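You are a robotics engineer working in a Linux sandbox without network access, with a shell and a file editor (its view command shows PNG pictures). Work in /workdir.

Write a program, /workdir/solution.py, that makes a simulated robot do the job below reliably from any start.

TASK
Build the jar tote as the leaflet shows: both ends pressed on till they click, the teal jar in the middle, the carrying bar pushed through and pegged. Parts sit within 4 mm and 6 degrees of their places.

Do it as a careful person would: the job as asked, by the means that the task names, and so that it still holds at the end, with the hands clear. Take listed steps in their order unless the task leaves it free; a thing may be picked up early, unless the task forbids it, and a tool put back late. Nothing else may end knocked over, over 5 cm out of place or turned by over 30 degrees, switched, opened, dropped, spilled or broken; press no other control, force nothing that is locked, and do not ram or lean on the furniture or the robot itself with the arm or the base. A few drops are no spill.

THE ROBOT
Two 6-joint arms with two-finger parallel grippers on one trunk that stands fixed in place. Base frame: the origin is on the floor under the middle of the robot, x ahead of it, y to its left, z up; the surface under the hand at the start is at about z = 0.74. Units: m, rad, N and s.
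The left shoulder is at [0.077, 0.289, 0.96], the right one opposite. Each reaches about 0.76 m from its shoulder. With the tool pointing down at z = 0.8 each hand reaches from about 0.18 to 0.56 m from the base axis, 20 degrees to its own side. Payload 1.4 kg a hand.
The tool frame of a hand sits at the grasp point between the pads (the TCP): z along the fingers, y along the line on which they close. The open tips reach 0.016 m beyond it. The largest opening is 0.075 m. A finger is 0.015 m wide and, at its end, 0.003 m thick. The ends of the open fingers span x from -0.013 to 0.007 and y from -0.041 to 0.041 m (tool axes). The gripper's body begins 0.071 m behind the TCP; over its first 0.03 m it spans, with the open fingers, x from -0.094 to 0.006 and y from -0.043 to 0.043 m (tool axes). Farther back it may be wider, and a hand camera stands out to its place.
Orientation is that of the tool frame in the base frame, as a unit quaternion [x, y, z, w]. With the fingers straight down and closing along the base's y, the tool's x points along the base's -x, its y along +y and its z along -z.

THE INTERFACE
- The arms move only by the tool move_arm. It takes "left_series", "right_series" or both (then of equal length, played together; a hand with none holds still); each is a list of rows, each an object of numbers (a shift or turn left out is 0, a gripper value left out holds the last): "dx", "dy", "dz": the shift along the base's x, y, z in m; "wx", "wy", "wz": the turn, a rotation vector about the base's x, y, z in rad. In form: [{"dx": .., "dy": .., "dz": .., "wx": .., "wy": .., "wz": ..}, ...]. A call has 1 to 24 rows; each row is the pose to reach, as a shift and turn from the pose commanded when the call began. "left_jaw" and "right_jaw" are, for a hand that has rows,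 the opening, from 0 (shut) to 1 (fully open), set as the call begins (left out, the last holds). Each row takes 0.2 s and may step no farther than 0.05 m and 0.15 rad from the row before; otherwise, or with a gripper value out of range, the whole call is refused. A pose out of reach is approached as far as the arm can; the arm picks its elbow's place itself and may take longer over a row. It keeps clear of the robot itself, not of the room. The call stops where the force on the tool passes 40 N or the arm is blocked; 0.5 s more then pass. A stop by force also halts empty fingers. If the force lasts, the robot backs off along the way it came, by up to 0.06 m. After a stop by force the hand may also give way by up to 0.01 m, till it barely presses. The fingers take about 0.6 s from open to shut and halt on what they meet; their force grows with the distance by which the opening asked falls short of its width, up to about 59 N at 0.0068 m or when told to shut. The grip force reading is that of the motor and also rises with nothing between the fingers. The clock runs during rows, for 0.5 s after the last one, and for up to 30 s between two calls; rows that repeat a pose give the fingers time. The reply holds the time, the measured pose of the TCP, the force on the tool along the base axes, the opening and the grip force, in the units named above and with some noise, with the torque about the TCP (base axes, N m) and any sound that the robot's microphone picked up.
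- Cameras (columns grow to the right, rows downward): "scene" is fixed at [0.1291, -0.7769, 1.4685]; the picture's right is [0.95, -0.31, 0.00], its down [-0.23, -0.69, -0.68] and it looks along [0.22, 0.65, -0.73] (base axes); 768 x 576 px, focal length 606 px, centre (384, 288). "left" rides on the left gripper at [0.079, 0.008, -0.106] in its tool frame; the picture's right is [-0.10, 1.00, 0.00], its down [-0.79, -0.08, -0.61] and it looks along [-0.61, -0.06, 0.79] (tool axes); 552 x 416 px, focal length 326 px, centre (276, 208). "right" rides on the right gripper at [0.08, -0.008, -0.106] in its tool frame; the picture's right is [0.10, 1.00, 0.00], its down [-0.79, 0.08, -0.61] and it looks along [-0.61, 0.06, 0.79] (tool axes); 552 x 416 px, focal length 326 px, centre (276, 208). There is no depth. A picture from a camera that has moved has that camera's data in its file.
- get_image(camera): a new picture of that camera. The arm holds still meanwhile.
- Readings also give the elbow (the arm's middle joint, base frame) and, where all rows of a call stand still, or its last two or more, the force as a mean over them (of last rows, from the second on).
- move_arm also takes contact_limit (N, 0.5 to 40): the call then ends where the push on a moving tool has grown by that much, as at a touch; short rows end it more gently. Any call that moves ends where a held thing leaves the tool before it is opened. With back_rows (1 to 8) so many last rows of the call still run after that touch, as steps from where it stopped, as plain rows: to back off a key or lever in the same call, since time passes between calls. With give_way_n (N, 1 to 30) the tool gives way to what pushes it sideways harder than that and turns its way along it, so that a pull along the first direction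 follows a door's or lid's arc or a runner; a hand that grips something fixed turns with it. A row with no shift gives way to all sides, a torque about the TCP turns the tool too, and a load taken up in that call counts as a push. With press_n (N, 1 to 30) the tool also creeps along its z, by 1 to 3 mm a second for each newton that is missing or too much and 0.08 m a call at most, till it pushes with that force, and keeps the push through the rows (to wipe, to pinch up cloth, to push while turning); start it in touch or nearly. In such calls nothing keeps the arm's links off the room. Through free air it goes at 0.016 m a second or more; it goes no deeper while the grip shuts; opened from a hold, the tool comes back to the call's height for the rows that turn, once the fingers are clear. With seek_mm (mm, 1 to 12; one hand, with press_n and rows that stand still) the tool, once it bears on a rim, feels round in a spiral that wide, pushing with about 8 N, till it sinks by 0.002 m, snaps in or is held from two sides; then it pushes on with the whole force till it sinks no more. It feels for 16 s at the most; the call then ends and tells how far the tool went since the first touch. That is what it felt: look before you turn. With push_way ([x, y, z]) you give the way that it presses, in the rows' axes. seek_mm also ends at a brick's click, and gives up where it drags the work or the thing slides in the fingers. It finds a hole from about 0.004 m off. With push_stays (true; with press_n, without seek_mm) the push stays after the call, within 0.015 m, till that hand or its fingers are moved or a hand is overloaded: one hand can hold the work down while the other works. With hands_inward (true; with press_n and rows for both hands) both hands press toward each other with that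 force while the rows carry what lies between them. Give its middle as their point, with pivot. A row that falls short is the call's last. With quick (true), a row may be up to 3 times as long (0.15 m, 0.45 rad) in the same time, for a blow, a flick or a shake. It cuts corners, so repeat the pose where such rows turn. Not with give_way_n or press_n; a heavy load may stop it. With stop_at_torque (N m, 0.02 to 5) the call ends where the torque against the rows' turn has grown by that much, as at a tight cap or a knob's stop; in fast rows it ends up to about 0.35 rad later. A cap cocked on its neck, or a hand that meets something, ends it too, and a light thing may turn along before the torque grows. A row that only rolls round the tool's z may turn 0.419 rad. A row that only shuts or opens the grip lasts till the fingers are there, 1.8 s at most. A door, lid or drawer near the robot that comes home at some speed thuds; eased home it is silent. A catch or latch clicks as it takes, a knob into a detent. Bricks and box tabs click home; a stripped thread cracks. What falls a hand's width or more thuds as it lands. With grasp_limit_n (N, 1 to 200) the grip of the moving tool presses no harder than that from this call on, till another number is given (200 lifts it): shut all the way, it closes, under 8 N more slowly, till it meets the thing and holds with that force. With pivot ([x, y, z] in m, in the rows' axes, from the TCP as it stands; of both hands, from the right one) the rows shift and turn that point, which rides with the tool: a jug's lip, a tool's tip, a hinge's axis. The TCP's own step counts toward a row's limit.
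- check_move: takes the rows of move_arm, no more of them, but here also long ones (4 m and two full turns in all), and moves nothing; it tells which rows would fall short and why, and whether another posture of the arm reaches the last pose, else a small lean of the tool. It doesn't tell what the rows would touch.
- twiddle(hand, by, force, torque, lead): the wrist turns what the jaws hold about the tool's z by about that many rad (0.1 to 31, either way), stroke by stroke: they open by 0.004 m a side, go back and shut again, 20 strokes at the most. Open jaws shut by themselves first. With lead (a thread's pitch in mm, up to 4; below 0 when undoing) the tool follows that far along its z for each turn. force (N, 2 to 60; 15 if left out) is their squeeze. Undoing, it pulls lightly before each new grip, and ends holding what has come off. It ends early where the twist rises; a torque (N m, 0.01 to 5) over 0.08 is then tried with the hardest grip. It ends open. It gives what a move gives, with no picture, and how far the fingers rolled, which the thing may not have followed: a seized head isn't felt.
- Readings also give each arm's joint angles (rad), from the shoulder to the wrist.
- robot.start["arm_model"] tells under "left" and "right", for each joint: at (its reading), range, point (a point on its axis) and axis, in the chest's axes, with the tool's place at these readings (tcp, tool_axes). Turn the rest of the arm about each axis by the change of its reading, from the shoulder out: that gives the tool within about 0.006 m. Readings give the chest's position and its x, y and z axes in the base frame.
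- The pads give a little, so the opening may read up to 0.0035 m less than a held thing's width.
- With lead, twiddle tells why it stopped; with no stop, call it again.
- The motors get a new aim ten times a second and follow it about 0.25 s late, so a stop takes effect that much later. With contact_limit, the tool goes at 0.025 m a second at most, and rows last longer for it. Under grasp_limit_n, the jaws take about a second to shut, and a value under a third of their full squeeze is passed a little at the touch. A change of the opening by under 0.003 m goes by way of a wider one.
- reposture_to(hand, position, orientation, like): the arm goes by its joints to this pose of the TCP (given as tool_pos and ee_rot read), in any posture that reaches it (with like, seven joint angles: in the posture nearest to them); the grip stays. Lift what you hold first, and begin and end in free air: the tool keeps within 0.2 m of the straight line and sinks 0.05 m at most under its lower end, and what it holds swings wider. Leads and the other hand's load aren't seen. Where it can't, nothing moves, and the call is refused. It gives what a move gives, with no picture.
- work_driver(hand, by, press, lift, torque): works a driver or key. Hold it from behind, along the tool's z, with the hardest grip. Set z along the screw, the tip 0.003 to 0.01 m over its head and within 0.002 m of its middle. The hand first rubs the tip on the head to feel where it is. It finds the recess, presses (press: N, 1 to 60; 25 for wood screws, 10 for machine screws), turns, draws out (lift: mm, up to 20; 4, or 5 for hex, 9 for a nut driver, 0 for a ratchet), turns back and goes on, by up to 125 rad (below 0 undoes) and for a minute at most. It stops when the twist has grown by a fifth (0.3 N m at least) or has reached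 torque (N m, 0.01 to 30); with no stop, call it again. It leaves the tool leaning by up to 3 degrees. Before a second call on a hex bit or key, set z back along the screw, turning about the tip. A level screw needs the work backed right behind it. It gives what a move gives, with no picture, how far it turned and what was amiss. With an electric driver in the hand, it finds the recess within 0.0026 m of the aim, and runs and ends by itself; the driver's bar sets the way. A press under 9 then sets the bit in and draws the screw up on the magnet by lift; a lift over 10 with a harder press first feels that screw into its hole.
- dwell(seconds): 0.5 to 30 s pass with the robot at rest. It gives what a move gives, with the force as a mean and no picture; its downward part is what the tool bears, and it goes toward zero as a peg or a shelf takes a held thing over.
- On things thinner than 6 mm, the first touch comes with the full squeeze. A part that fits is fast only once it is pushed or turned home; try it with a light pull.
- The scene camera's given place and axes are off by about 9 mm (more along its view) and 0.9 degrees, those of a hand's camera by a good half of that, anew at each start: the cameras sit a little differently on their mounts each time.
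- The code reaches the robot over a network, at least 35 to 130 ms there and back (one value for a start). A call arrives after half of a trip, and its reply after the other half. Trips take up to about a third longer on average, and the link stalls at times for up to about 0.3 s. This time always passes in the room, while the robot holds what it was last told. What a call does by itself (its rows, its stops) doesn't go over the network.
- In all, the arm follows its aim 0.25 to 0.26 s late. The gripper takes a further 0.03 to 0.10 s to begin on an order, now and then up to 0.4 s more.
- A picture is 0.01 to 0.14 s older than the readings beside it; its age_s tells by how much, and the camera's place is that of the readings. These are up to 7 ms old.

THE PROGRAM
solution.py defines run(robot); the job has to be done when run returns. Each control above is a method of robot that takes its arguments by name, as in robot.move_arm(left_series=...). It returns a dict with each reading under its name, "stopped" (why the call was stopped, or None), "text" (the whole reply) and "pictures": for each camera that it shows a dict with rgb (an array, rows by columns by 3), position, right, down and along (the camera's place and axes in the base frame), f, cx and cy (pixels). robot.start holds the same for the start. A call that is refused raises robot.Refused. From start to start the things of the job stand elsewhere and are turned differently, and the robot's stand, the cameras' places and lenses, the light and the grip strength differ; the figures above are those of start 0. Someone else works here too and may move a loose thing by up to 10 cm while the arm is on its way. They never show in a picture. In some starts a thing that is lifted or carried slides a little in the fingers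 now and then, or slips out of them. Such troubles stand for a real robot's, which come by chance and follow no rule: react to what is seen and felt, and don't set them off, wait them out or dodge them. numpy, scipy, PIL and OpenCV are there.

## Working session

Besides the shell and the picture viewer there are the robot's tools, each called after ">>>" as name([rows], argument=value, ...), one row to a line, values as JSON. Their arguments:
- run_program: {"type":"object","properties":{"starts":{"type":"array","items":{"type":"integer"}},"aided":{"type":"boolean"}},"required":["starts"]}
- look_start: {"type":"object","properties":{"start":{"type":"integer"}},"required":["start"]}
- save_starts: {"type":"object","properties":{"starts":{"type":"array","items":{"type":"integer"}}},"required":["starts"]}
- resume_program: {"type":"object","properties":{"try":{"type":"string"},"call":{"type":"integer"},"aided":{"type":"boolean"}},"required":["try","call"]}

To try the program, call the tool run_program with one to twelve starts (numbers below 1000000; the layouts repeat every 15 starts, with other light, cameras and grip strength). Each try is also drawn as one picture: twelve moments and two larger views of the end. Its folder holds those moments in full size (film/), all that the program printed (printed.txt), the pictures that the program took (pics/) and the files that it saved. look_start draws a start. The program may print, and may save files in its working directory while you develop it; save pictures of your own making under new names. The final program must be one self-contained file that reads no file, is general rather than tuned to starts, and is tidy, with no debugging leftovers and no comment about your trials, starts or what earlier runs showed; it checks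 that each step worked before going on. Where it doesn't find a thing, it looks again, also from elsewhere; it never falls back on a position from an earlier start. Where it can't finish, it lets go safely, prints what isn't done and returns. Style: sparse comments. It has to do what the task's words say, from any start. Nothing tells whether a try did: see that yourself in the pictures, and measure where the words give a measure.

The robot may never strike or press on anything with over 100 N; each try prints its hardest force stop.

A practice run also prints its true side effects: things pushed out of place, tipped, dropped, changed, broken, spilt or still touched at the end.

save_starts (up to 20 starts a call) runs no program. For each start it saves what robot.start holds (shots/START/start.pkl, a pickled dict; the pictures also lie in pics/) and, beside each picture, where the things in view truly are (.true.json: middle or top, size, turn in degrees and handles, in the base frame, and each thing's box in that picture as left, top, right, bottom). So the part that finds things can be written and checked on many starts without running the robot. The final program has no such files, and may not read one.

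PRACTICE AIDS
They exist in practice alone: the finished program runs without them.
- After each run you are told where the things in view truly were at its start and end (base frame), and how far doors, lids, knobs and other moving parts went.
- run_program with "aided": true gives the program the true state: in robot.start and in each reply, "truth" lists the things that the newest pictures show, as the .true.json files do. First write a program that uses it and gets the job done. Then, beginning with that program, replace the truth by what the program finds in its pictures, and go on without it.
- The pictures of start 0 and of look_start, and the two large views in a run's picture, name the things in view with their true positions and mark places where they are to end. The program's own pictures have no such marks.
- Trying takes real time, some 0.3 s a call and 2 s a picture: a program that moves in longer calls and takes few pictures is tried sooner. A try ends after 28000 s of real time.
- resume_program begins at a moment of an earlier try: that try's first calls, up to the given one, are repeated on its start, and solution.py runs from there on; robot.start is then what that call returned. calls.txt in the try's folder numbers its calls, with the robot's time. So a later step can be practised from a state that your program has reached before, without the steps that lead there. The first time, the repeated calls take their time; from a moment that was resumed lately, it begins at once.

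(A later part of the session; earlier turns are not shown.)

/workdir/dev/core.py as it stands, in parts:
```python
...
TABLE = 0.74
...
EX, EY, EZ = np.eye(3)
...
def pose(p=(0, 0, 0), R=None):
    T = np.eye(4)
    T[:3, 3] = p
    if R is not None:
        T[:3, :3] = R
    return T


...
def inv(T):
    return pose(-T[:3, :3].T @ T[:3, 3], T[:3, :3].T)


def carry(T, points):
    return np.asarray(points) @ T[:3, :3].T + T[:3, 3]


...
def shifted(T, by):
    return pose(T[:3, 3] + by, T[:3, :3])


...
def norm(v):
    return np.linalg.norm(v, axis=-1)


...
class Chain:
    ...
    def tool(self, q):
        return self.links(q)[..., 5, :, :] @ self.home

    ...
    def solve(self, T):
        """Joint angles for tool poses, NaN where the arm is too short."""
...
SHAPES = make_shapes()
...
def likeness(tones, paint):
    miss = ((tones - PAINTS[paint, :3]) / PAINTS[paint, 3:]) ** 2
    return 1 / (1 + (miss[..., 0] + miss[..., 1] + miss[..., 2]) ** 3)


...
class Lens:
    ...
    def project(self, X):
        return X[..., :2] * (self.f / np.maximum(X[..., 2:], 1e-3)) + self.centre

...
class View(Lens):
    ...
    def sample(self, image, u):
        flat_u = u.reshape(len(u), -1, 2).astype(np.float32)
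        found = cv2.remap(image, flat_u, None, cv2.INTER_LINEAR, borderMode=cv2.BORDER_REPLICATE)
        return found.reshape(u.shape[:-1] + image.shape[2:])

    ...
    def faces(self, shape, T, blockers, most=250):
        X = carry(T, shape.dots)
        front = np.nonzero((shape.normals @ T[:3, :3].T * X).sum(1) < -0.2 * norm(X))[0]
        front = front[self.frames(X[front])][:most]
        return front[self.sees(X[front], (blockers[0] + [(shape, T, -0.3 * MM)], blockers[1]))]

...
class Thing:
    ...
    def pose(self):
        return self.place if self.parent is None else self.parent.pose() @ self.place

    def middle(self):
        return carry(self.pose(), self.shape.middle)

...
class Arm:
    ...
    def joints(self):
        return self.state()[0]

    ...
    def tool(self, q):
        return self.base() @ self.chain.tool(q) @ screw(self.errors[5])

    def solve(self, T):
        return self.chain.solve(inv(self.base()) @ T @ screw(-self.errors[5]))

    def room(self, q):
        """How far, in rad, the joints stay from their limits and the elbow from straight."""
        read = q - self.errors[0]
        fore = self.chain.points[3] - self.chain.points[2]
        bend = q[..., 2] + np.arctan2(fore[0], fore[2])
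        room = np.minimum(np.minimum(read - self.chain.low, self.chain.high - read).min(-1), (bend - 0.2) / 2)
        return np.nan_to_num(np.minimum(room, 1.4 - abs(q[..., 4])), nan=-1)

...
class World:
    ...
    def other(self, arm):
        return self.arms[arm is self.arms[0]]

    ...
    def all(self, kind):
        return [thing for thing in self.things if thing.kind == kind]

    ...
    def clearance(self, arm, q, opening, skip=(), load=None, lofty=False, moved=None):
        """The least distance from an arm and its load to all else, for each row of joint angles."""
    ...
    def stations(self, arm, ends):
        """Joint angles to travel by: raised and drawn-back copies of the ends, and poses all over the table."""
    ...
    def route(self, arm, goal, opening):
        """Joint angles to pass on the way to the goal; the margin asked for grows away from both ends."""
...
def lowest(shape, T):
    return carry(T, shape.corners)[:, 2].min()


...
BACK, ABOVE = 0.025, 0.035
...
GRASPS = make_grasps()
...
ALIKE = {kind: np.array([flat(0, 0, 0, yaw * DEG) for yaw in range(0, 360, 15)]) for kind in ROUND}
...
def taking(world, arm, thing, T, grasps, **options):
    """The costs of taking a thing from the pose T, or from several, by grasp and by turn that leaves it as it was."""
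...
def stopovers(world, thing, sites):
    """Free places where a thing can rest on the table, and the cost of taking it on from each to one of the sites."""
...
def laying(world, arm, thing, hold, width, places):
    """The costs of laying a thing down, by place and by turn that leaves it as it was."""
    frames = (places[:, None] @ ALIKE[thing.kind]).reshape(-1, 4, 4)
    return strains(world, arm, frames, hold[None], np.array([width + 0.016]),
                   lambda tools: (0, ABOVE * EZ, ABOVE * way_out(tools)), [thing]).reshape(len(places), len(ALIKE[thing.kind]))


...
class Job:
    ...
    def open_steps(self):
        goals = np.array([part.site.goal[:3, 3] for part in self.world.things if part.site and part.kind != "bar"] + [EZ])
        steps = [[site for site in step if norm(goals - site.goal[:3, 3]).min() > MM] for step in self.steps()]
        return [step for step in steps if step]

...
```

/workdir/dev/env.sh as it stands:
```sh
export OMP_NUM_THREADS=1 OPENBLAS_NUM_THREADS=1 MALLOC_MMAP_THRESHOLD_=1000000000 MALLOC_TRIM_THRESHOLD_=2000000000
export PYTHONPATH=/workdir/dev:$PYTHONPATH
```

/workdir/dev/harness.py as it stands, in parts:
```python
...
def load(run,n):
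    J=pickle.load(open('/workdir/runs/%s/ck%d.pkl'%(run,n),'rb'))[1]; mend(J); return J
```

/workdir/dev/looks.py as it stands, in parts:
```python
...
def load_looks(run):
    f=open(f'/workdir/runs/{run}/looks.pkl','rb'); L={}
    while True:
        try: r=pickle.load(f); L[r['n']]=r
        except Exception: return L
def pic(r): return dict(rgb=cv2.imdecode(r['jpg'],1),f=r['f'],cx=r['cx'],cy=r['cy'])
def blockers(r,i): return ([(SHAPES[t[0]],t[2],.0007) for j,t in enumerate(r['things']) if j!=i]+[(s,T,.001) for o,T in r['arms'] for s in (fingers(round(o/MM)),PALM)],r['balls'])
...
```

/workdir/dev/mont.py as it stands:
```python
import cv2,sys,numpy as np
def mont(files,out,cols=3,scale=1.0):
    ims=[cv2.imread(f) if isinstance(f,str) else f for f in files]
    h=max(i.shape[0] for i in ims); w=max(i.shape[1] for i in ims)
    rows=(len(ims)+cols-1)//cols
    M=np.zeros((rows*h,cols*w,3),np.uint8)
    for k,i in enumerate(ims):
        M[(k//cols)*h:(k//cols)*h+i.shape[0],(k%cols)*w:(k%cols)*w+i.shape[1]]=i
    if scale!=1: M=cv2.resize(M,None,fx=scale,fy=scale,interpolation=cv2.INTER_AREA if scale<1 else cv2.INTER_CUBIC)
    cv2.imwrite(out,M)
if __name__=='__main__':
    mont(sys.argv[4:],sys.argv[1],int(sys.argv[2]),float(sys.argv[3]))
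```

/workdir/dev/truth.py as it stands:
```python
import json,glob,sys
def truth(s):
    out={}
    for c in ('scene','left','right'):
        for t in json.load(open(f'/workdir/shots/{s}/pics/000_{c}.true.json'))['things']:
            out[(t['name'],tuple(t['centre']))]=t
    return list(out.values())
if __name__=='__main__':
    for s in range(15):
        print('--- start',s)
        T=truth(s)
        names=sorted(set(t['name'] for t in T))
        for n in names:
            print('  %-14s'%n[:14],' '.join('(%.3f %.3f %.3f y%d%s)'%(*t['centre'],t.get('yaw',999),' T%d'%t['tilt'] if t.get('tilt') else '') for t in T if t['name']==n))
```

View /workdir/dev/m2.png

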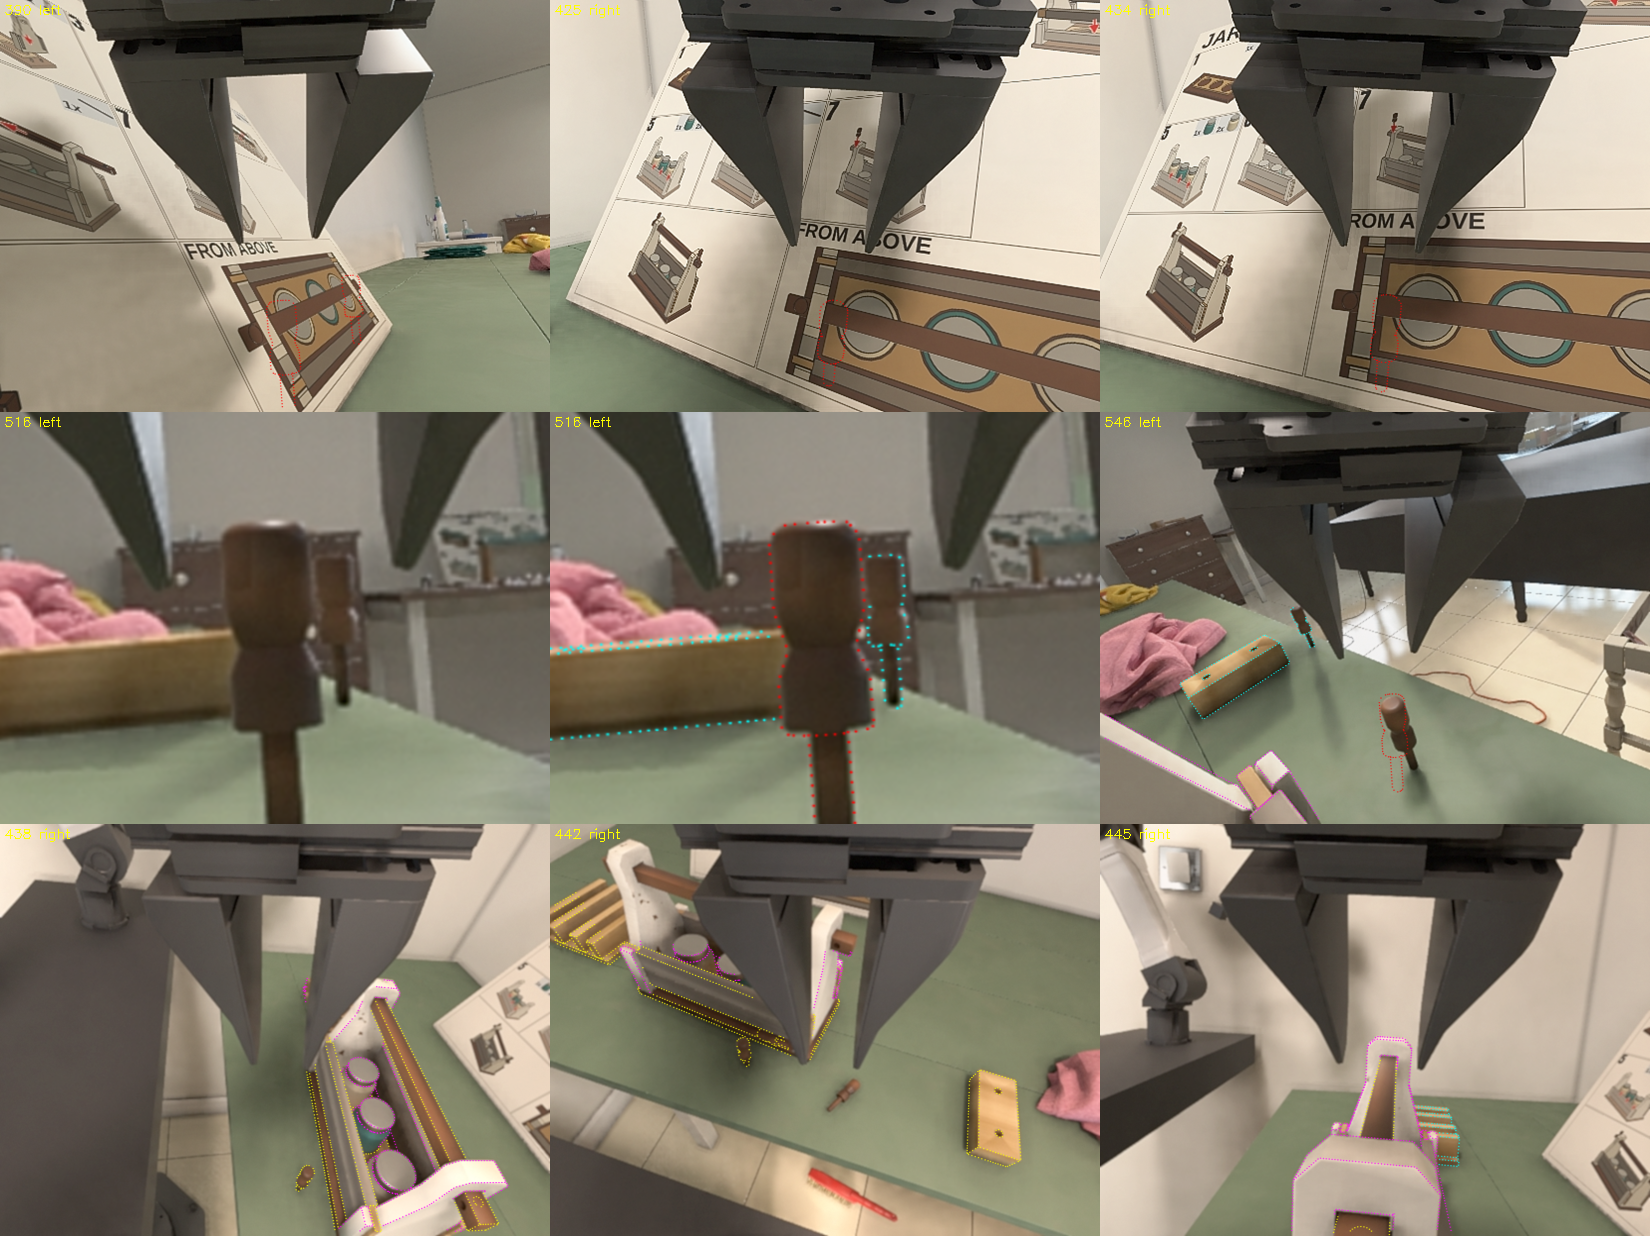

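```bash
cd /workdir/runs; echo == 107; grep -n "DROP" -A22 029_start107/live.txt | cut -c1-170 | head -40; echo == 9; awk '/plan bar/{f=1} f' 029_start9/live.txt | cut -c1-190 | head -50; echo == 3;  grep -n "refused" -B8 -A6 029_start3/live.txt | cut -c1-190; echo == 4; grep -n "TROUBLE" -B8 -A8 029_start4/live.txt | cut -c1-190
```

```text
== 107
70:[81 t174 c26] DROP end 15 17 [0.42 0.05 0.89]
71-[83 t178 c26] TROUBLE dev drop
72-[83 t178 c26] == checkpoint 3
73-[83 t178 c26] lost end [0.43 0.05 0.89]
74-[86 t184 c28] found end [0.43 0.13 0.78] [-0.97 -0.22  0.09] 0.95 0.90 199 0.88
75-[88 t190 c30] plan end inf left [  0.   0. 163.] [ 0.   -0.94  0.34] tip 0
76-[88 t190 c30] TROUBLE no hand can take the end
77-[88 t190 c30] == checkpoint 4
78-[88 t190 c31] plan end inf left [  0.   0. 163.] [ 0.   -0.94  0.34] tip 0
79-[88 t190 c31] TROUBLE no hand can take the end
80-[88 t190 c31] == checkpoint 5
81-[88 t190 c32] plan end inf left [  0.   0. 163.] [ 0.   -0.94  0.34] tip 0
82-[88 t190 c32] TROUBLE no hand can take the end
83-[88 t190 c32] == checkpoint 6
84-[88 t190 c33] plan end inf left [  0.   0. 163.] [ 0.   -0.94  0.34] tip 0
85-[88 t190 c33] TROUBLE no hand can take the end
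86-[88 t190 c33] == checkpoint 7
87-[88 t190 c34] plan end inf left [  0.   0. 163.] [ 0.   -0.94  0.34] tip 0
88-[88 t190 c34] TROUBLE no hand can take the end
89-[88 t190 c34] == checkpoint 8
90-[88 t190 c35] plan end inf left [  0.   0. 163.] [ 0.   -0.94  0.34] tip 0
91-[88 t190 c35] TROUBLE no hand can take the end
92-[88 t190 c35] == checkpoint 9
== 9
[294 t555 c71] plan bar's first end 7.36 right [-30.   0.   2.] [ 0.  0. -1.] tip 0
[297 t568 c72] look right flo+0.86/0.9/454 bar+*1.01/0.9/195
[297 t568 c72] confirm [ 0.9  0.3  0.7 -0.1  0.3  0. ]
[299 t570 c72] look right flo+0.85/0.9/404 bar+*1.01/0.9/195
[299 t570 c72] confirm [ 0.3 -0.1  0.3 -0.1  0.2  0.1]
[300 t573 c72] at grasp [-0.5  0.  -0.2  0.1  0.2  0.1]
[301 t574 c72] width 0.0153
[303 t577 c73] look right flo+0.85/0.9/410 bar+*1.03/0.7/139
[303 t577 c73] hold [-0.1  0.  -0.2 -0.   0.1 -0.1]
[303 t577 c73] == checkpoint 18
[303 t577 c75] regrasp 6.017 2.983 150
[303 t577 c83] TROUBLE no way for the right arm
[303 t577 c83] == checkpoint 19
[303 t577 c86] regrasp 6.017 2.85 150
[303 t577 c92] TROUBLE no way for the right arm
[303 t577 c92] == checkpoint 20
[303 t577 c94] regrasp 6.017 2.828 150
[303 t577 c101] TROUBLE no way for the right arm
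[303 t577 c101] == checkpoint 21
[303 t577 c103] regrasp 6.017 2.698 150
[303 t577 c109] TROUBLE no way for the right arm
[303 t577 c109] == checkpoint 22
[303 t577 c111] regrasp 16.28 12.49 150
[304 t609 c112]    >> stopped in row 9 (right hand): the held thing left the tool; the commanded pose is now the measured one {'stopped in row 9 (right hand)': 'the held thing left the tool;
[304 t609 c112] TROUBLE the right arm was stopped: stopped in row 9 (right hand): the held thing left the tool; the commanded pose is now the measured one
[304 t609 c112] == checkpoint 23
[304 t609 c112] lost bar [ 0.46 -0.25  0.91]
[306 t613 c112] look right flo+0.96/0.8/386 sla?*0.67/0.2/15 sta+0.91/0.9/199 sla+*0.99/0.7/27 sla+*0.98/0.9/115 sla+*1.04/0.8/50
[306 t613 c113] found bar [ 0.44 -0.25  0.74] [-0.02  0.98 -0.17] 1.01 0.94 138 0.98
[310 t621 c114]    wide bar 0.88 124 -> 1.02 125 [-8.1 -3.7 14.1 -2.9 -1.3 -1.4]
[310 t621 c116] plan bar's first end inf left [-120.    0.    2.] [ 0.71  0.   -0.71] tip 0
[310 t621 c116] TROUBLE no hand can take the bar
[310 t621 c116] == checkpoint 24
[310 t621 c119] plan bar's first end inf left [-120.    0.    2.] [ 0.71  0.   -0.71] tip 0
[310 t621 c119] TROUBLE no hand can take the bar
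[310 t621 c119] == checkpoint 25
[310 t621 c121] plan bar's first end inf left [-120.    0.    2.] [ 0.71  0.   -0.71] tip 0
[310 t621 c121] TROUBLE no hand can take the bar
[312 t635 c121] UNDONE ["bar's first end", 'peg', 'peg'] troubles 8 MB 229
== 3
402-[411 t809 c91]    seen [[-0.3, -0.2, -0.4]] tilt [ 0.5 -0.   0. ] sd 1.65  F [4.9 2.4 1.1]
403-[412 t813 c91]    in [[-1.1, -0.9, 1.5]] tilt [0.1 0.2 0.2] sd 1.73  F [3.9 2.  0.9]
404-[413 t813 c91] look right flo+0.94/0.8/200 bar+*0.94/0.8/77 peg?*
405-[413 t813 c92]    seen [[-0.5, 0.2, 2.7]] tilt [ 0.7  0.2 -0.2] sd 2.24  F [3.9 2.  0.9]
406-[417 t820 c92] look right flo+0.98/0.9/139 bar+*1.02/0.9/19 peg+*1.03/0.7/32
407-[417 t820 c92] left [ 1.4 -0.5 -0.6 -0.1  0.4 -0. ] 0 True
408-[417 t820 c92] == checkpoint 25
409-[417 t820 c92] plan peg 2.656 right [ 0.  0. 45.] [-0.64  0.   -0.77] tip 0
410:[418 t825 c92] TROUBLE the right arm refused a move: row 4 steps farther than a row can; nothing moved
411-[418 t825 c92] == checkpoint 26
412-[418 t825 c92] plan peg 3.17 right [ 0.  0. 45.] [ 0.77  0.   -0.64] tip 0
413-[421 t834 c93] look right blo+1.02/0.9/114 peg+*0.97/0.5/54
414-[421 t834 c93] confirm [ 1.4  1.  -1.9 -0.1  0.  -0. ]
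415-[423 t836 c93] look right blo+0.93/0.7/212 peg+*0.92/0.4/49
416-[423 t836 c93] confirm [ 1.2  0.  -0.2  0.2  0.1  0.1]
== 4
288-[303 t602 c81] width 0.015
289-[305 t604 c81] look right flo+0.85/0.8/352 bar+*0.97/0.8/132
290-[305 t604 c81] hold [ 1.8 -0.1  1.1 -0.2  0.1  0.2]
291-[305 t604 c81] == checkpoint 18
292-[305 t604 c84] regrasp 4.455 12.38 150
293-[308 t617 c85]    wide bar 0.83 134 -> 1.02 135 [ 0.4 -5.1 -2.1  3.6  0.3  0.2]
294-[308 t617 c85] look right bar+*1.02/0.8/135
295-[311 t625 c85] look left bar?*
296:[311 t625 c85] TROUBLE the bar is not where it was
297-[311 t625 c85] == checkpoint 19
298-[311 t625 c87] regrasp inf 3.149 150
299-[316 t643 c88] look right bar?*
300-[320 t650 c88] look right bar+*1.00/0.8/188
301-[320 t650 c88] == checkpoint 20
302-[320 t650 c88] plan bar's first end 4.715 left [60.  0.  2.] [ 0.5   0.   -0.87] tip 0
303-[325 t666 c89] look left flo+0.88/0.5/526 bar+*1.00/0.8/139
304-[325 t666 c89] confirm [-2.9  0.2  0.1 -0.1  0.5 -0. ]
```

```bash
cd /workdir/dev; . ./env.sh; python looks.py 029_start107 550 86 88; cp m1.png m2.png;  python looks.py 029_start9 550 303 310; python - <<'E'
import cv2,numpy as np
cv2.imwrite('m2.png',np.vstack([cv2.imread('m2.png'),cv2.imread('m1.png')]))
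E
python looks.py 029_start4 550 308 311;  python - <<'E'
import cv2,numpy as np
cv2.imwrite('m2.png',np.vstack([cv2.imread('m2.png'),cv2.imread('m1.png')]))
E
tail -12 /workdir/runs/029_start9/calls.txt | cut -c1-200; ls /workdir/runs/029_start9; cat /workdir/runs/029_start9/printed.txt | tail -30 | cut -c1-220
```

```text
301 574.3 s move_arm
302 576.9 s move_arm
303 577.0 s get_image
304 609.3 s move_arm
305 612.9 s move_arm
306 613.0 s get_image
307 618.0 s move_arm
308 618.1 s get_image
309 621.1 s move_arm
310 621.2 s get_image
311 633.3 s move_arm
312 634.6 s move_arm
calls.txt
ck117.pkl
ck130.pkl
ck150.pkl
ck163.pkl
ck184.pkl
ck198.pkl
ck220.pkl
ck229.pkl
ck244.pkl
ck255.pkl
ck268.pkl
ck27.pkl
ck278.pkl
ck294.pkl
ck303.pkl
ck304.pkl
ck310.pkl
ck35.pkl
ck58.pkl
ck69.pkl
ck84.pkl
ck94.pkl
drives.pkl
film
film.png
live.txt
looks.pkl
pics
printed.txt
solution.py
303 TROUBLE no way for the right arm
303 TROUBLE no way for the right arm
303 TROUBLE no way for the right arm
303 TROUBLE no way for the right arm
304 TROUBLE the right arm was stopped: stopped in row 9 (right hand): the held thing left the tool; th
310 TROUBLE no hand can take the bar
310 TROUBLE no hand can take the bar
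310 TROUBLE no hand can take the bar
312 UNDONE ["bar's first end", 'peg', 'peg'] troubles 8 MB 229
```

View /workdir/dev/m2.png

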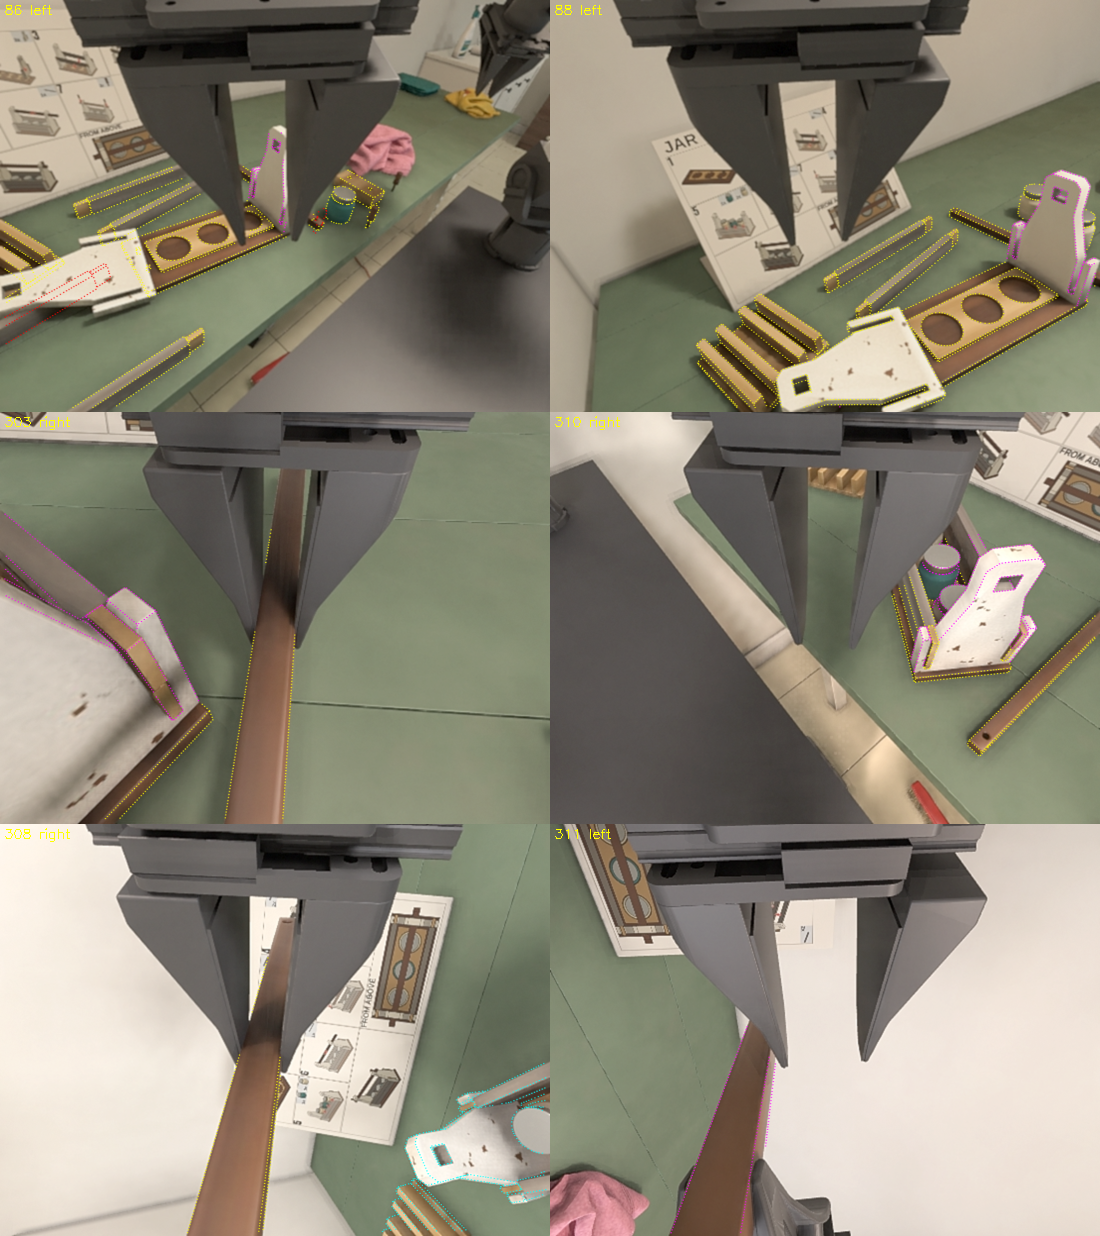

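```bash
cd /workdir/dev; . ./env.sh; cat > d1.py <<'E'
from dv import *
import harness,core,time
core.trace=lambda *a: None
J=harness.load('029_start9',310); w=J.world
for t in w.things: print(t.kind,t.middle().round(3),t.pose()[2,:3].round(2),'low %.1f'%((lowest(t.shape,t.pose())-TABLE)*1e3),t.hits,t.misses)
bar=w.all('bar')[0]
print(bar.pose().round(3))
for arm in w.arms:
    print(arm.hand,arm.joints(),arm.shunned, np.isfinite(taking(w,arm,bar,bar.pose(),GRASPS['bar'])).sum())
J=harness.load('029_start9',303); w=J.world; arm=w.arms[1]; thing=arm.held; hold=inv(thing.place)
sites=J.open_steps()[0]
places,costs=stopovers(w,thing,sites); costs=costs[:,None]+laying(w,arm,thing,hold,arm.opening,places)
best,turn=np.unravel_index(costs.argmin(),costs.shape); place=places[best]@ALIKE['bar'][turn]; print(place.round(2),costs.min())
goal=arm.solve(shifted(place,ABOVE*EZ)@inv(thing.place)); print(arm.joints(),goal,w.other(arm).joints())
print('ends',w.clearance(arm,np.array([arm.joints(),goal]),arm.opening,load=thing,lofty=True))
q=np.linspace(arm.joints(),goal,20); print((1e3*w.clearance(arm,q,arm.opening,load=thing,lofty=True)).round())
n=w.stations(arm,np.array([arm.joints(),goal])); c=w.clearance(arm,n,arm.opening,load=thing,lofty=True); print(len(n),(c>.025).sum(),(c>.009).sum()); print((c[:60]*1e3).round())
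E
python d1.py
```

```text
floor [ 0.43 -0.08  0.75] [0. 0. 1.] low 0.3 77 0
slat [ 0.46 -0.1   0.78] [ 0.   -0.01  1.  ] low 26.4 32 0
jar [ 0.47 -0.02  0.78] [ 0. -0.  1.] low 12.3 13 0
stand [0.55 0.24 0.76] [-0. -0.  1.] low 0.0 18 0
end [ 0.36 -0.17  0.84] [-0.  0.  1.] low 12.6 14 0
end [0.49 0.01 0.84] [0. 0. 1.] low 12.3 16 0
slat [ 0.46 -0.1   0.81] [ 0. -0.  1.] low 54.3 35 0
slat [ 0.39 -0.06  0.81] [ 0.   -0.01  1.  ] low 54.3 21 0
slat [ 0.39 -0.06  0.78] [ 0.   -0.02  1.  ] low 26.1 19 0
teal jar [ 0.43 -0.08  0.78] [ 0. -0.  1.] low 12.4 13 0
block [ 0.34 -0.41  0.75] [-0.  0.  1.] low -0.0 8 0
jar [ 0.39 -0.14  0.78] [-0.  0.  1.] low 12.3 10 0
peg [ 0.33 -0.49  0.77] [-0.  0.  1.] low 0.1 4 0
peg [ 0.48 -0.49  0.77] [-0.  0.  1.] low -0.1 2 1
bar [ 0.45 -0.25  0.73] [-0.05  0.99 -0.12] low -22.9 1 0
[[-1.   -0.05  0.03  0.45]
 [ 0.03  0.12  0.99 -0.25]
 [-0.05  0.99 -0.12  0.73]
 [ 0.    0.    0.    1.  ]]
left [ 0.   -0.35  0.45 -0.5   0.    0.  ] [] 0
right [ 0.71 -0.09  0.3  -0.14  0.09  0.09] [] 0
[[ 0.39 -0.92  0.    0.34]
 [ 0.92  0.39  0.    0.04]
 [ 0.    0.    1.    0.75]
 [ 0.    0.    0.    1.  ]] 2.7875204158360556
[ 0.12  0.74  0.02 -0.73 -0.   -0.14] [ 0.88  0.89 -0.24 -0.63  0.01  0.29] [ 0.   -0.35  0.45 -0.5   0.    0.  ]
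ends [0.01 0.01]
[ 12.  12.   2.  -1.  -6.  -7. -10.  -9. -15. -13. -11. -12.  -9.  -6.  -7.   4.  11.  11.  11.  11.]
118 90 112
[23. 16. 19. 28. 28. 28. 28. 28. 28. 28. 23. 28. 11. 28. 20. 18. 28.  1. 25. -2. 28. 22. 22. 22. 28. 28. 28. 28. 28. 28. 28. 22. 28.  7. 21. 23. 27.  8.  5. 28. 28. 28. 23. 28. 28. 28. 28. 28. 28.
 28. 28. 28. 28. 28. 28. 18. 21. 28. 28. 28.]
```

```bash
cd /workdir/dev; . ./env.sh; cat >> d1.py <<'E'
print('----')
for e in (arm.joints(),goal):
    T=arm.tool(e); q=arm.solve(np.array([shifted(T,u*EZ) for u in np.arange(0,.21,.01)])); print((1e3*w.clearance(arm,q,arm.opening,load=thing,lofty=True)).round(),arm.room(q).round(2))
for i in range(3):
    t=time.time(); r=w.route(arm,goal,arm.opening); print(None if r is None else r.round(2),time.time()-t)
E
python d1.py | sed -n '/----/,$p'
```

```text
----
[12. 14. 17. 20. 23. 26. 28. 28. 28. 28. 28. 28. 28. 28. 28. 28. 28. 28. 28. 28. 28.] [ 0.58  0.57  0.56  0.55  0.54  0.51  0.48  0.44  0.41  0.37  0.34  0.3   0.26  0.22  0.19  0.15  0.11  0.06  0.02 -0.03 -0.07]
[11. 13. 16. 19. 22. 25. 27. 28. 28. 28. 28. 28. 28. 28. 28. 28. 28. 28. 28. 28. 28.] [ 0.44  0.44  0.43  0.42  0.41  0.4   0.38  0.35  0.31  0.28  0.24  0.2   0.16  0.12  0.08  0.03 -0.01 -0.07 -0.12 -0.19 -0.29]
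[[ 0.12  0.74  0.02 -0.73 -0.   -0.14]
 [ 0.48  0.34 -0.44 -0.42 -0.01  0.41]
 [ 0.88  0.89 -0.24 -0.63  0.01  0.29]] 5.722822666168213
[[ 0.12  0.74  0.02 -0.73 -0.   -0.14]
 [ 0.2   0.63 -0.22 -0.6   0.03  0.3 ]
 [ 0.54  0.5  -0.54 -0.33 -0.    0.33]
 [ 0.88  0.89 -0.24 -0.63  0.01  0.29]] 3.3207790851593018
None 6.521527528762817
```

```bash
cd /workdir/runs; grep -l "left the tool" */live.txt | while read f; do echo "== $f"; grep -n -B3 -A4 "left the tool" $f | grep -v "look\|checkpoint" | cut -c1-150 | head -8; done 2>/dev/null | head -120; ls -d 0[12]*_start* | wc -l; for d in 02[0-9]_start*; do echo -n "$d:$(wc -l < $d/calls.txt) "; done
```

```text
== 023_start4/live.txt
76-[103 t199 c28]    wide slat 0.59 165 -> 0.75 158 [ 1.6  0.3 13.2 -2.3  0.4 -0.7]
78-[103 t199 c28] hold [-7.7  0.5 12.   1.  -2.5 -0.7]
79:[104 t204 c28]    >> move_arm stopped in row 20 (left hand): the held thing left the tool; the commanded pose is now the measured one {'stopped in 
80:[104 t204 c28] TROUBLE the left arm was stopped: stopped in row 20 (left hand): the held thing left the tool; the commanded pose is now the measure
82-[104 t204 c28] lost slat [0.36 0.04 0.87]
84-[109 t216 c34] plan lower slat 0.5842 left [-45.   0.  14.] [ 0.17  0.   -0.98] tip 0
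== 023_start5/live.txt
274-[295 t582 c79] width 0.0415
276-[297 t586 c79] hold [-0.3  0.2  0.5 -0.2  0.2 -0.1]
277:[298 t589 c80]    >> move_arm stopped in row 10 (right hand): the held thing left the tool; the commanded pose is now the measured one {'stopped i
278:[298 t589 c80] TROUBLE the right arm was stopped: stopped in row 10 (right hand): the held thing left the tool; the commanded pose is now the meas
280-[298 t589 c80] lost teal jar [ 0.39 -0.23  0.89]
281-[307 t607 c84] plan teal jar 0.5598 right [ 0.  0. 56.] [ 0.5   0.   -0.87] tip 0
== 029_start110/live.txt
209-[229 t467 c58] hold [ 1.7 -0.2  1.5  0.1  0.3 -0. ]
211:[230 t471 c59]    >> stopped in row 10 (right hand): the held thing left the tool; the commanded pose is now the measured one {'stopped in row 10 
212:[230 t471 c59] TROUBLE the right arm was stopped: stopped in row 10 (right hand): the held thing left the tool; the commanded pose is now the meas
214-[230 t471 c59] lost jar [ 0.47 -0.23  0.91]
215-[232 t475 c60] found jar [ 0.42 -0.22  0.77] [ 0.01 -0.    1.  ] 1.01 0.95 78 0.98
216-[236 t484 c62] plan jar 2.503 right [ 0.  0. 56.] [ 0.64  0.   -0.77] tip 0
== 029_start14/live.txt
257-[259 t495 c69] confirm [ 0.3 -0.3  0.3  0.1 -0.  -0. ]
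258-[261 t498 c69] at grasp [-0.2  0.2 -0.6  0.2  0.2 -0.1]
259-[262 t500 c69] width 0.0417
260:[263 t504 c69]    >> stopped in row 10 (right hand): the held thing left the tool; the commanded pose is now the measured one {'stopped in row 10 
261:[263 t504 c69] TROUBLE the right arm was stopped: stopped in row 10 (right hand): the held thing left the tool; the commanded pose is now the meas
263-[263 t504 c69] lost jar [ 0.46 -0.36  0.81]
264-[270 t519 c73] found jar [ 0.47 -0.36  0.77] [0.   0.02 1.  ] 0.97 0.92 77 0.97
265-[271 t519 c74] plan jar 1.304 right [ 0.  0. 56.] [ 0.  0. -1.] tip 0
== 029_start9/live.txt
292-[303 t577 c109] TROUBLE no way for the right arm
294-[303 t577 c111] regrasp 16.28 12.49 150
295:[304 t609 c112]    >> stopped in row 9 (right hand): the held thing left the tool; the commanded pose is now the measured one {'stopped in row 9 (
296:[304 t609 c112] TROUBLE the right arm was stopped: stopped in row 9 (right hand): the held thing left the tool; the commanded pose is now the meas
298-[304 t609 c112] lost bar [ 0.46 -0.25  0.91]
300-[306 t613 c113] found bar [ 0.44 -0.25  0.74] [-0.02  0.98 -0.17] 1.01 0.94 138 0.98
48
023_start1:483 023_start2:262 023_start3:492 023_start4:201 023_start5:754 023_start6:591 023_start7:418 023_start8:516 024_start1:447 024_start10:464 024_start12:497 024_start2:439 024_start4:231 024_start6:498 024_start7:437 024_start9:608 025_start4:14 026_start4:43 027_start4:478 028_start4: 029_start105:459 029_start107:89 029_start11:417 029_start110:568 029_start112:526 029_start113:748 029_start118:465 029_start12:729 029_start14:522 029_start3:465 029_start4:459 029_start9:312 bash: 028_start4/calls.txt: No such file or directory
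```

```bash
cd /workdir/dev; . ./env.sh; cat dv.py | head -40; cat > d2.py <<'E'
from dv import *
from looks import *
import harness,glob
out={}
for run in sorted(glob.glob('/workdir/runs/029_*')+glob.glob('/workdir/runs/024_*')):
    run=run.split('/')[-1]; cks=sorted(int(f.split('ck')[-1][:-4]) for f in glob.glob(f'/workdir/runs/{run}/ck*.pkl'))
    w=pickle.load(open(f'/workdir/runs/{run}/ck{cks[0]}.pkl','rb'))[1].world; tab={a.hand:a.camera.table for a in w.arms}; tab['scene']=w.scene.table
    L=load_looks(run)
    for n,r in L.items():
        if not any(t[3]=='+' and t[4] for t in r['things']) or (n%3 and not any(t[0]=='peg' and t[4] for t in r['things'])): continue
        v=View(pic(r),tab[r['cam']])
        for i,t in enumerate(r['things']):
            if t[3]=='+' and t[4]:
                sh=SHAPES[t[0]]; f=v.faces(sh,t[2],blockers(r,i),80)
                X=carry(t[2],sh.dots[f]); f=f[(sh.normals[f]@t[2][:3,:3].T*X).sum(1)<-0.5*norm(X)]
                if len(f)<5: continue
                u=v.project(carry(t[2],sh.dots[f]))
                out.setdefault(t[0],[]).append(np.c_[v.sample(v.tones,u),sh.dot_paint[f],v.sample(v.rgb,u),np.tile(tab[r['cam']],(len(f),1))])
    del L
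pickle.dump({k:np.concatenate(v) for k,v in out.items()},open('tones.pkl','wb'))
E
time python d2.py; cat > d3.py <<'E'
from dv import *
D=pickle.load(open('tones.pkl','rb'))
for k,d in D.items():
  for p in np.unique(d[:,3]).astype(int):
    e=d[d[:,3]==p]; print(k,p,len(e),'like %.2f'%likeness(e[:,:3],p).mean())
    for lo in np.arange(-2.4,1.2,.4):
        s=e[(e[:,2]>=lo)&(e[:,2]<lo+.4)]
        if len(s)>0.02*len(e): print('   b %.1f %3d%%'%(lo+.2,100*len(s)/len(e)),np.percentile(s[:,0],[5,25,50,75,95]).round(2),np.percentile(s[:,1],[5,25,50,75,95]).round(2),'like %.2f'%likeness(s[:,:3],p).mean(),np.median(s[:,4:7],0).round())
E
python d3.py
```

```text
from core import *
import pickle,json
from truth import truth
from mont import mont
np.set_printoptions(precision=2,suppress=True,linewidth=200)
U6=np.repeat([MM,DEG],3)
KIND={'tote floor':'floor','tote end':'end','side slat':'slat','carrying bar':'bar','painted jar':'jar','turned peg':'peg','slotted stand':'stand','peg block':'block'}
def things_of(tr):
    out=[[KIND[t['name']],flat(t['centre'][0],t['centre'][1],t['foot_top_z'][0]+(.008 if 'bar' in t['name'] else 0),t['yaw']*DEG)] for t in tr if t['name'] in KIND]
    jars=[o for o in out if o[0]=='jar']
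    if len(jars)==3: min(jars,key=lambda o:o[1][0,3])[0]='teal jar'
    return out
def campose(p): return pose(p['position'],Rotation.from_matrix(np.c_[p['right'],p['down'],p['along']]).as_matrix())
def start(st): return pickle.load(open(f'/workdir/shots/{st}/start.pkl','rb'))
TABLE0=np.array([-.25,-.23,4.86],np.float32)
NOB=np.zeros((0,4))
def draw(rgb,view,items,s=2,flip=True,gamma=.8):
    im=cv2.resize((255*(rgb[:,:,::-1]/255.)**gamma).astype(np.uint8),None,fx=s,fy=s,interpolation=cv2.INTER_CUBIC)
    for shape,T,bl,col in items:
        o=view.outline(shape,T,bl,4 if s<2 else 3)
        for u in view.project(carry(T,o.points)): cv2.circle(im,tuple(np.round(((u+.5)*s-.5)*16).astype(int)),10,col,-1,cv2.LINE_AA,4)
    return im[::-1,::-1].copy() if flip else im
def ba_terms(v,shape,T,bl,dE,reach=2.5,width=.7):
    "slopes wrt pose and wrt shape parameters (dE: list of edge-array derivatives), misses, weights"
    o=v.outline(shape,T,bl)
    if len(o.points)<8: return None
    u=v.project(carry(T,o.points)); off,w=v.edges(u,o,reach)
    odds=w*np.exp(-.5*(off/width)**2); share=odds/(odds.sum(1,keepdims=True)+.12); W=share.sum(1)
    miss=(share*off).sum(1)/np.maximum(W,1e-9); S=v.slopes(o,T)
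    E=np.array(shape.edges)[o.group]; t=(norm(o.points-E[:,:3])/norm(E[:,3:6]-E[:,:3]))[:,None]
    D=np.array([(((d[o.group,:3]*(1-t)+d[o.group,3:6]*t)@T[:3,:3].T)*S[:,:3]).sum(1) for d in dE]).T.reshape(len(u),-1)
    X=carry(T,o.points); ed=np.array(shape.edges)[o.group]; tang=unit(np.cross(X,(ed[:,3:6]-ed[:,:3])@T[:3,:3].T))@T[:3,:3]
    ow=ed[:,6:9]+ed[:,9:12]; tang*=np.sign((tang*ow).sum(1))[:,None]; shift=np.where(o.rim[:,None],tang,unit(ow))-ow
    D=D+np.array([d[o.group,13] for d in dE]).T*((shift@T[:3,:3].T)*S[:,:3]).sum(1)[:,None]
    return S,D,miss,W*v.trust(o,T),o
slat 2 1248 like 0.87
   b -0.6   9% [0.12 0.17 0.19 0.22 0.24] [-0.53 -0.43 -0.38 -0.29 -0.19] like 0.77 [80. 63. 41.]
   b -0.2  43% [0.14 0.18 0.2  0.22 0.25] [-0.49 -0.42 -0.36 -0.31 -0.2 ] like 0.87 [113.  89.  58.]
   b 0.2  35% [0.17 0.19 0.2  0.22 0.24] [-0.51 -0.43 -0.38 -0.35 -0.27] like 0.93 [164. 129.  84.]
   b 0.6  10% [0.16 0.19 0.21 0.22 0.23] [-0.52 -0.44 -0.37 -0.33 -0.2 ] like 0.83 [212. 164. 105.]
slat 4 16217 like 0.79
   b -1.8   2% [0.19 0.24 0.27 0.3  0.34] [-0.11 -0.07 -0.04 -0.    0.05] like 0.02 [13. 11.  8.]
   b -1.4   3% [0.22 0.25 0.27 0.29 0.32] [-0.18 -0.07 -0.04 -0.01  0.01] like 0.08 [26. 23. 19.]
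   b -1.0   6% [0.22 0.25 0.27 0.29 0.32] [-0.25 -0.07 -0.04 -0.02  0.01] like 0.37 [44. 38. 31.]
   b -0.6  18% [0.18 0.24 0.26 0.28 0.31] [-0.13 -0.06 -0.04 -0.01  0.04] like 0.81 [66. 58. 49.]
   b -0.2  35% [0.19 0.25 0.27 0.28 0.3 ] [-0.09 -0.06 -0.03  0.02  0.06] like 0.94 [94. 84. 72.]
   b 0.2  30% [0.23 0.27 0.28 0.29 0.31] [-0.08 -0.06 -0.05 -0.03 -0.01] like 0.91 [141. 124. 106.]
bar 1 14702 like 0.82
   b -1.4   4% [0.21 0.29 0.34 0.37 0.41] [-0.47 -0.38 -0.29 -0.22 -0.1 ] like 0.43 [33. 23. 16.]
   b -1.0  14% [0.26 0.34 0.36 0.38 0.42] [-0.44 -0.34 -0.27 -0.21 -0.11] like 0.79 [54. 38. 27.]
   b -0.6  46% [0.32 0.37 0.39 0.41 0.44] [-0.44 -0.36 -0.3  -0.24 -0.16] like 0.91 [83. 58. 43.]
   b -0.2  32% [0.28 0.39 0.41 0.42 0.44] [-0.43 -0.35 -0.29 -0.22 -0.12] like 0.80 [111.  80.  60.]
floor 1 2490 like 0.68
   b -1.8  10% [0.27 0.35 0.39 0.44 0.52] [-0.65 -0.54 -0.46 -0.39 -0.32] like 0.12 [23. 13.  6.]
   b -1.4  14% [0.25 0.33 0.37 0.39 0.43] [-0.63 -0.5  -0.4  -0.33 -0.23] like 0.46 [34. 22. 13.]
   b -1.0  18% [0.24 0.34 0.37 0.4  0.42] [-0.52 -0.43 -0.36 -0.3  -0.19] like 0.79 [52. 35. 24.]
   b -0.6  30% [0.26 0.35 0.38 0.4  0.43] [-0.47 -0.38 -0.32 -0.26 -0.15] like 0.88 [77. 55. 40.]
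   b -0.2  23% [0.19 0.35 0.39 0.4  0.43] [-0.46 -0.37 -0.32 -0.25 -0.11] like 0.79 [108.  79.  58.]
floor 2 5380 like 0.43
   b -1.8   3% [0.25 0.33 0.38 0.43 0.52] [-0.76 -0.64 -0.56 -0.47 -0.38] like 0.01 [24. 13.  5.]
   b -1.4  12% [0.18 0.24 0.32 0.37 0.42] [-0.8  -0.65 -0.51 -0.39 -0.29] like 0.04 [38. 23. 12.]
   b -1.0  22% [0.18 0.23 0.32 0.38 0.43] [-0.73 -0.59 -0.45 -0.33 -0.22] like 0.14 [52. 35. 21.]
   b -0.6  23% [0.19 0.23 0.28 0.39 0.43] [-0.61 -0.52 -0.44 -0.32 -0.19] like 0.41 [77. 54. 34.]
   b -0.2  19% [0.19 0.22 0.24 0.29 0.41] [-0.55 -0.49 -0.43 -0.36 -0.09] like 0.71 [114.  84.  54.]
   b 0.2  15% [0.17 0.2  0.21 0.23 0.26] [-0.54 -0.49 -0.45 -0.4  -0.32] like 0.94 [171. 128.  80.]
end 3 9948 like 0.88
   b -1.0   2% [0.21 0.25 0.27 0.29 0.32] [-0.39 -0.26 -0.17 -0.11 -0.03] like 0.04 [46. 37. 27.]
   b -0.6   4% [0.21 0.23 0.25 0.27 0.31] [-0.24 -0.12 -0.08 -0.05 -0.  ] like 0.27 [64. 55. 44.]
   b -0.2   9% [0.2  0.23 0.24 0.25 0.29] [-0.1  -0.06 -0.05 -0.03  0.01] like 0.86 [104.  93.  78.]
   b 0.2  44% [0.19 0.21 0.23 0.24 0.27] [-0.06 -0.05 -0.03 -0.01  0.04] like 0.99 [145. 132. 112.]
   b 0.6  32% [0.21 0.24 0.25 0.27 0.28] [-0.02  0.02  0.05  0.07  0.16] like 0.89 [211. 195. 174.]
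   b 1.0   5% [0.22 0.25 0.26 0.27 0.28] [0.03 0.05 0.07 0.09 0.16] like 0.76 [239. 224. 202.]
jar 3 1444 like 0.63
   b -1.0   3% [0.2  0.23 0.24 0.25 0.27] [-0.41 -0.31 -0.23 -0.21 -0.13] like 0.03 [51. 42. 30.]
   b -0.6  14% [0.21 0.24 0.25 0.26 0.28] [-0.37 -0.31 -0.24 -0.18 -0.12] like 0.10 [78. 64. 45.]
   b -0.2  30% [0.15 0.2  0.24 0.26 0.27] [-0.31 -0.23 -0.17 -0.13 -0.07] like 0.46 [106.  89.  66.]
   b 0.2  38% [0.16 0.18 0.21 0.24 0.26] [-0.19 -0.15 -0.13 -0.08 -0.04] like 0.89 [149. 133. 103.]
   b 0.6  12% [0.19 0.21 0.23 0.24 0.26] [-0.16 -0.09 -0.06 -0.02  0.14] like 0.95 [209. 184. 149.]
jar 4 1199 like 0.82
   b -0.6   8% [0.2  0.23 0.25 0.28 0.29] [-0.25 -0.05  0.03  0.06  0.08] like 0.77 [69. 61. 50.]
   b -0.2  38% [0.13 0.22 0.24 0.26 0.29] [-0.05 -0.    0.03  0.05  0.11] like 0.89 [93. 87. 76.]
   b 0.2  42% [0.21 0.24 0.25 0.26 0.28] [0.01 0.04 0.06 0.08 0.21] like 0.87 [134. 129. 115.]
   b 0.6   9% [0.22 0.24 0.26 0.28 0.29] [0.03 0.09 0.15 0.19 0.21] like 0.39 [232. 229. 211.]
teal jar 4 1093 like 0.90
   b -0.6   7% [0.1  0.24 0.25 0.26 0.3 ] [-0.23 -0.03  0.03  0.05  0.07] like 0.75 [67. 60. 51.]
   b -0.2  48% [0.13 0.24 0.25 0.26 0.27] [-0.02  0.03  0.04  0.05  0.08] like 0.92 [100.  93.  82.]
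   b 0.2  38% [0.22 0.24 0.25 0.26 0.27] [0.03 0.04 0.05 0.06 0.09] like 0.97 [127. 119. 104.]
   b 0.6   5% [0.22 0.23 0.25 0.26 0.27] [0.05 0.08 0.1  0.14 0.23] like 0.50 [212. 202. 178.]
teal jar 5 350 like 0.82
   b -1.0   8% [-0.4  -0.3  -0.24 -0.21  0.14] [-0.05  0.36  0.39  0.45  0.5 ] like 0.69 [24. 38. 32.]
   b -0.6  16% [-0.43 -0.38 -0.26 -0.19  0.03] [0.09 0.34 0.41 0.47 0.51] like 0.75 [35. 58. 48.]
   b -0.2  39% [-0.38 -0.36 -0.34 -0.29 -0.17] [0.34 0.46 0.51 0.57 0.62] like 0.90 [50. 89. 80.]
   b 0.2  29% [-0.37 -0.35 -0.34 -0.31 -0.17] [0.4  0.49 0.52 0.57 0.6 ] like 0.87 [ 63. 114. 104.]
   b 0.6   3% [-0.34 -0.34 -0.33 -0.31  0.04] [0.21 0.52 0.53 0.56 0.57] like 0.66 [111. 149. 130.]
peg 1 13825 like 0.73
   b -2.2   2% [0.3  0.37 0.41 0.44 0.5 ] [-0.42 -0.31 -0.25 -0.19 -0.08] like 0.04 [12.  6.  4.]
   b -1.8   4% [0.28 0.34 0.38 0.42 0.47] [-0.46 -0.35 -0.29 -0.24 -0.15] like 0.17 [20. 12.  7.]
   b -1.4   9% [0.24 0.32 0.36 0.4  0.45] [-0.49 -0.4  -0.34 -0.27 -0.1 ] like 0.48 [33. 23. 15.]
   b -1.0  29% [0.27 0.33 0.36 0.39 0.43] [-0.51 -0.42 -0.35 -0.27 -0.12] like 0.78 [54. 37. 26.]
   b -0.6  38% [0.31 0.36 0.39 0.41 0.43] [-0.48 -0.41 -0.35 -0.27 -0.12] like 0.88 [78. 54. 38.]
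   b -0.2  14% [0.33 0.39 0.41 0.42 0.44] [-0.42 -0.32 -0.25 -0.15 -0.06] like 0.71 [107.  80.  61.]
real	0m36.710s
user	0m30.019s
sys	0m6.234s
```

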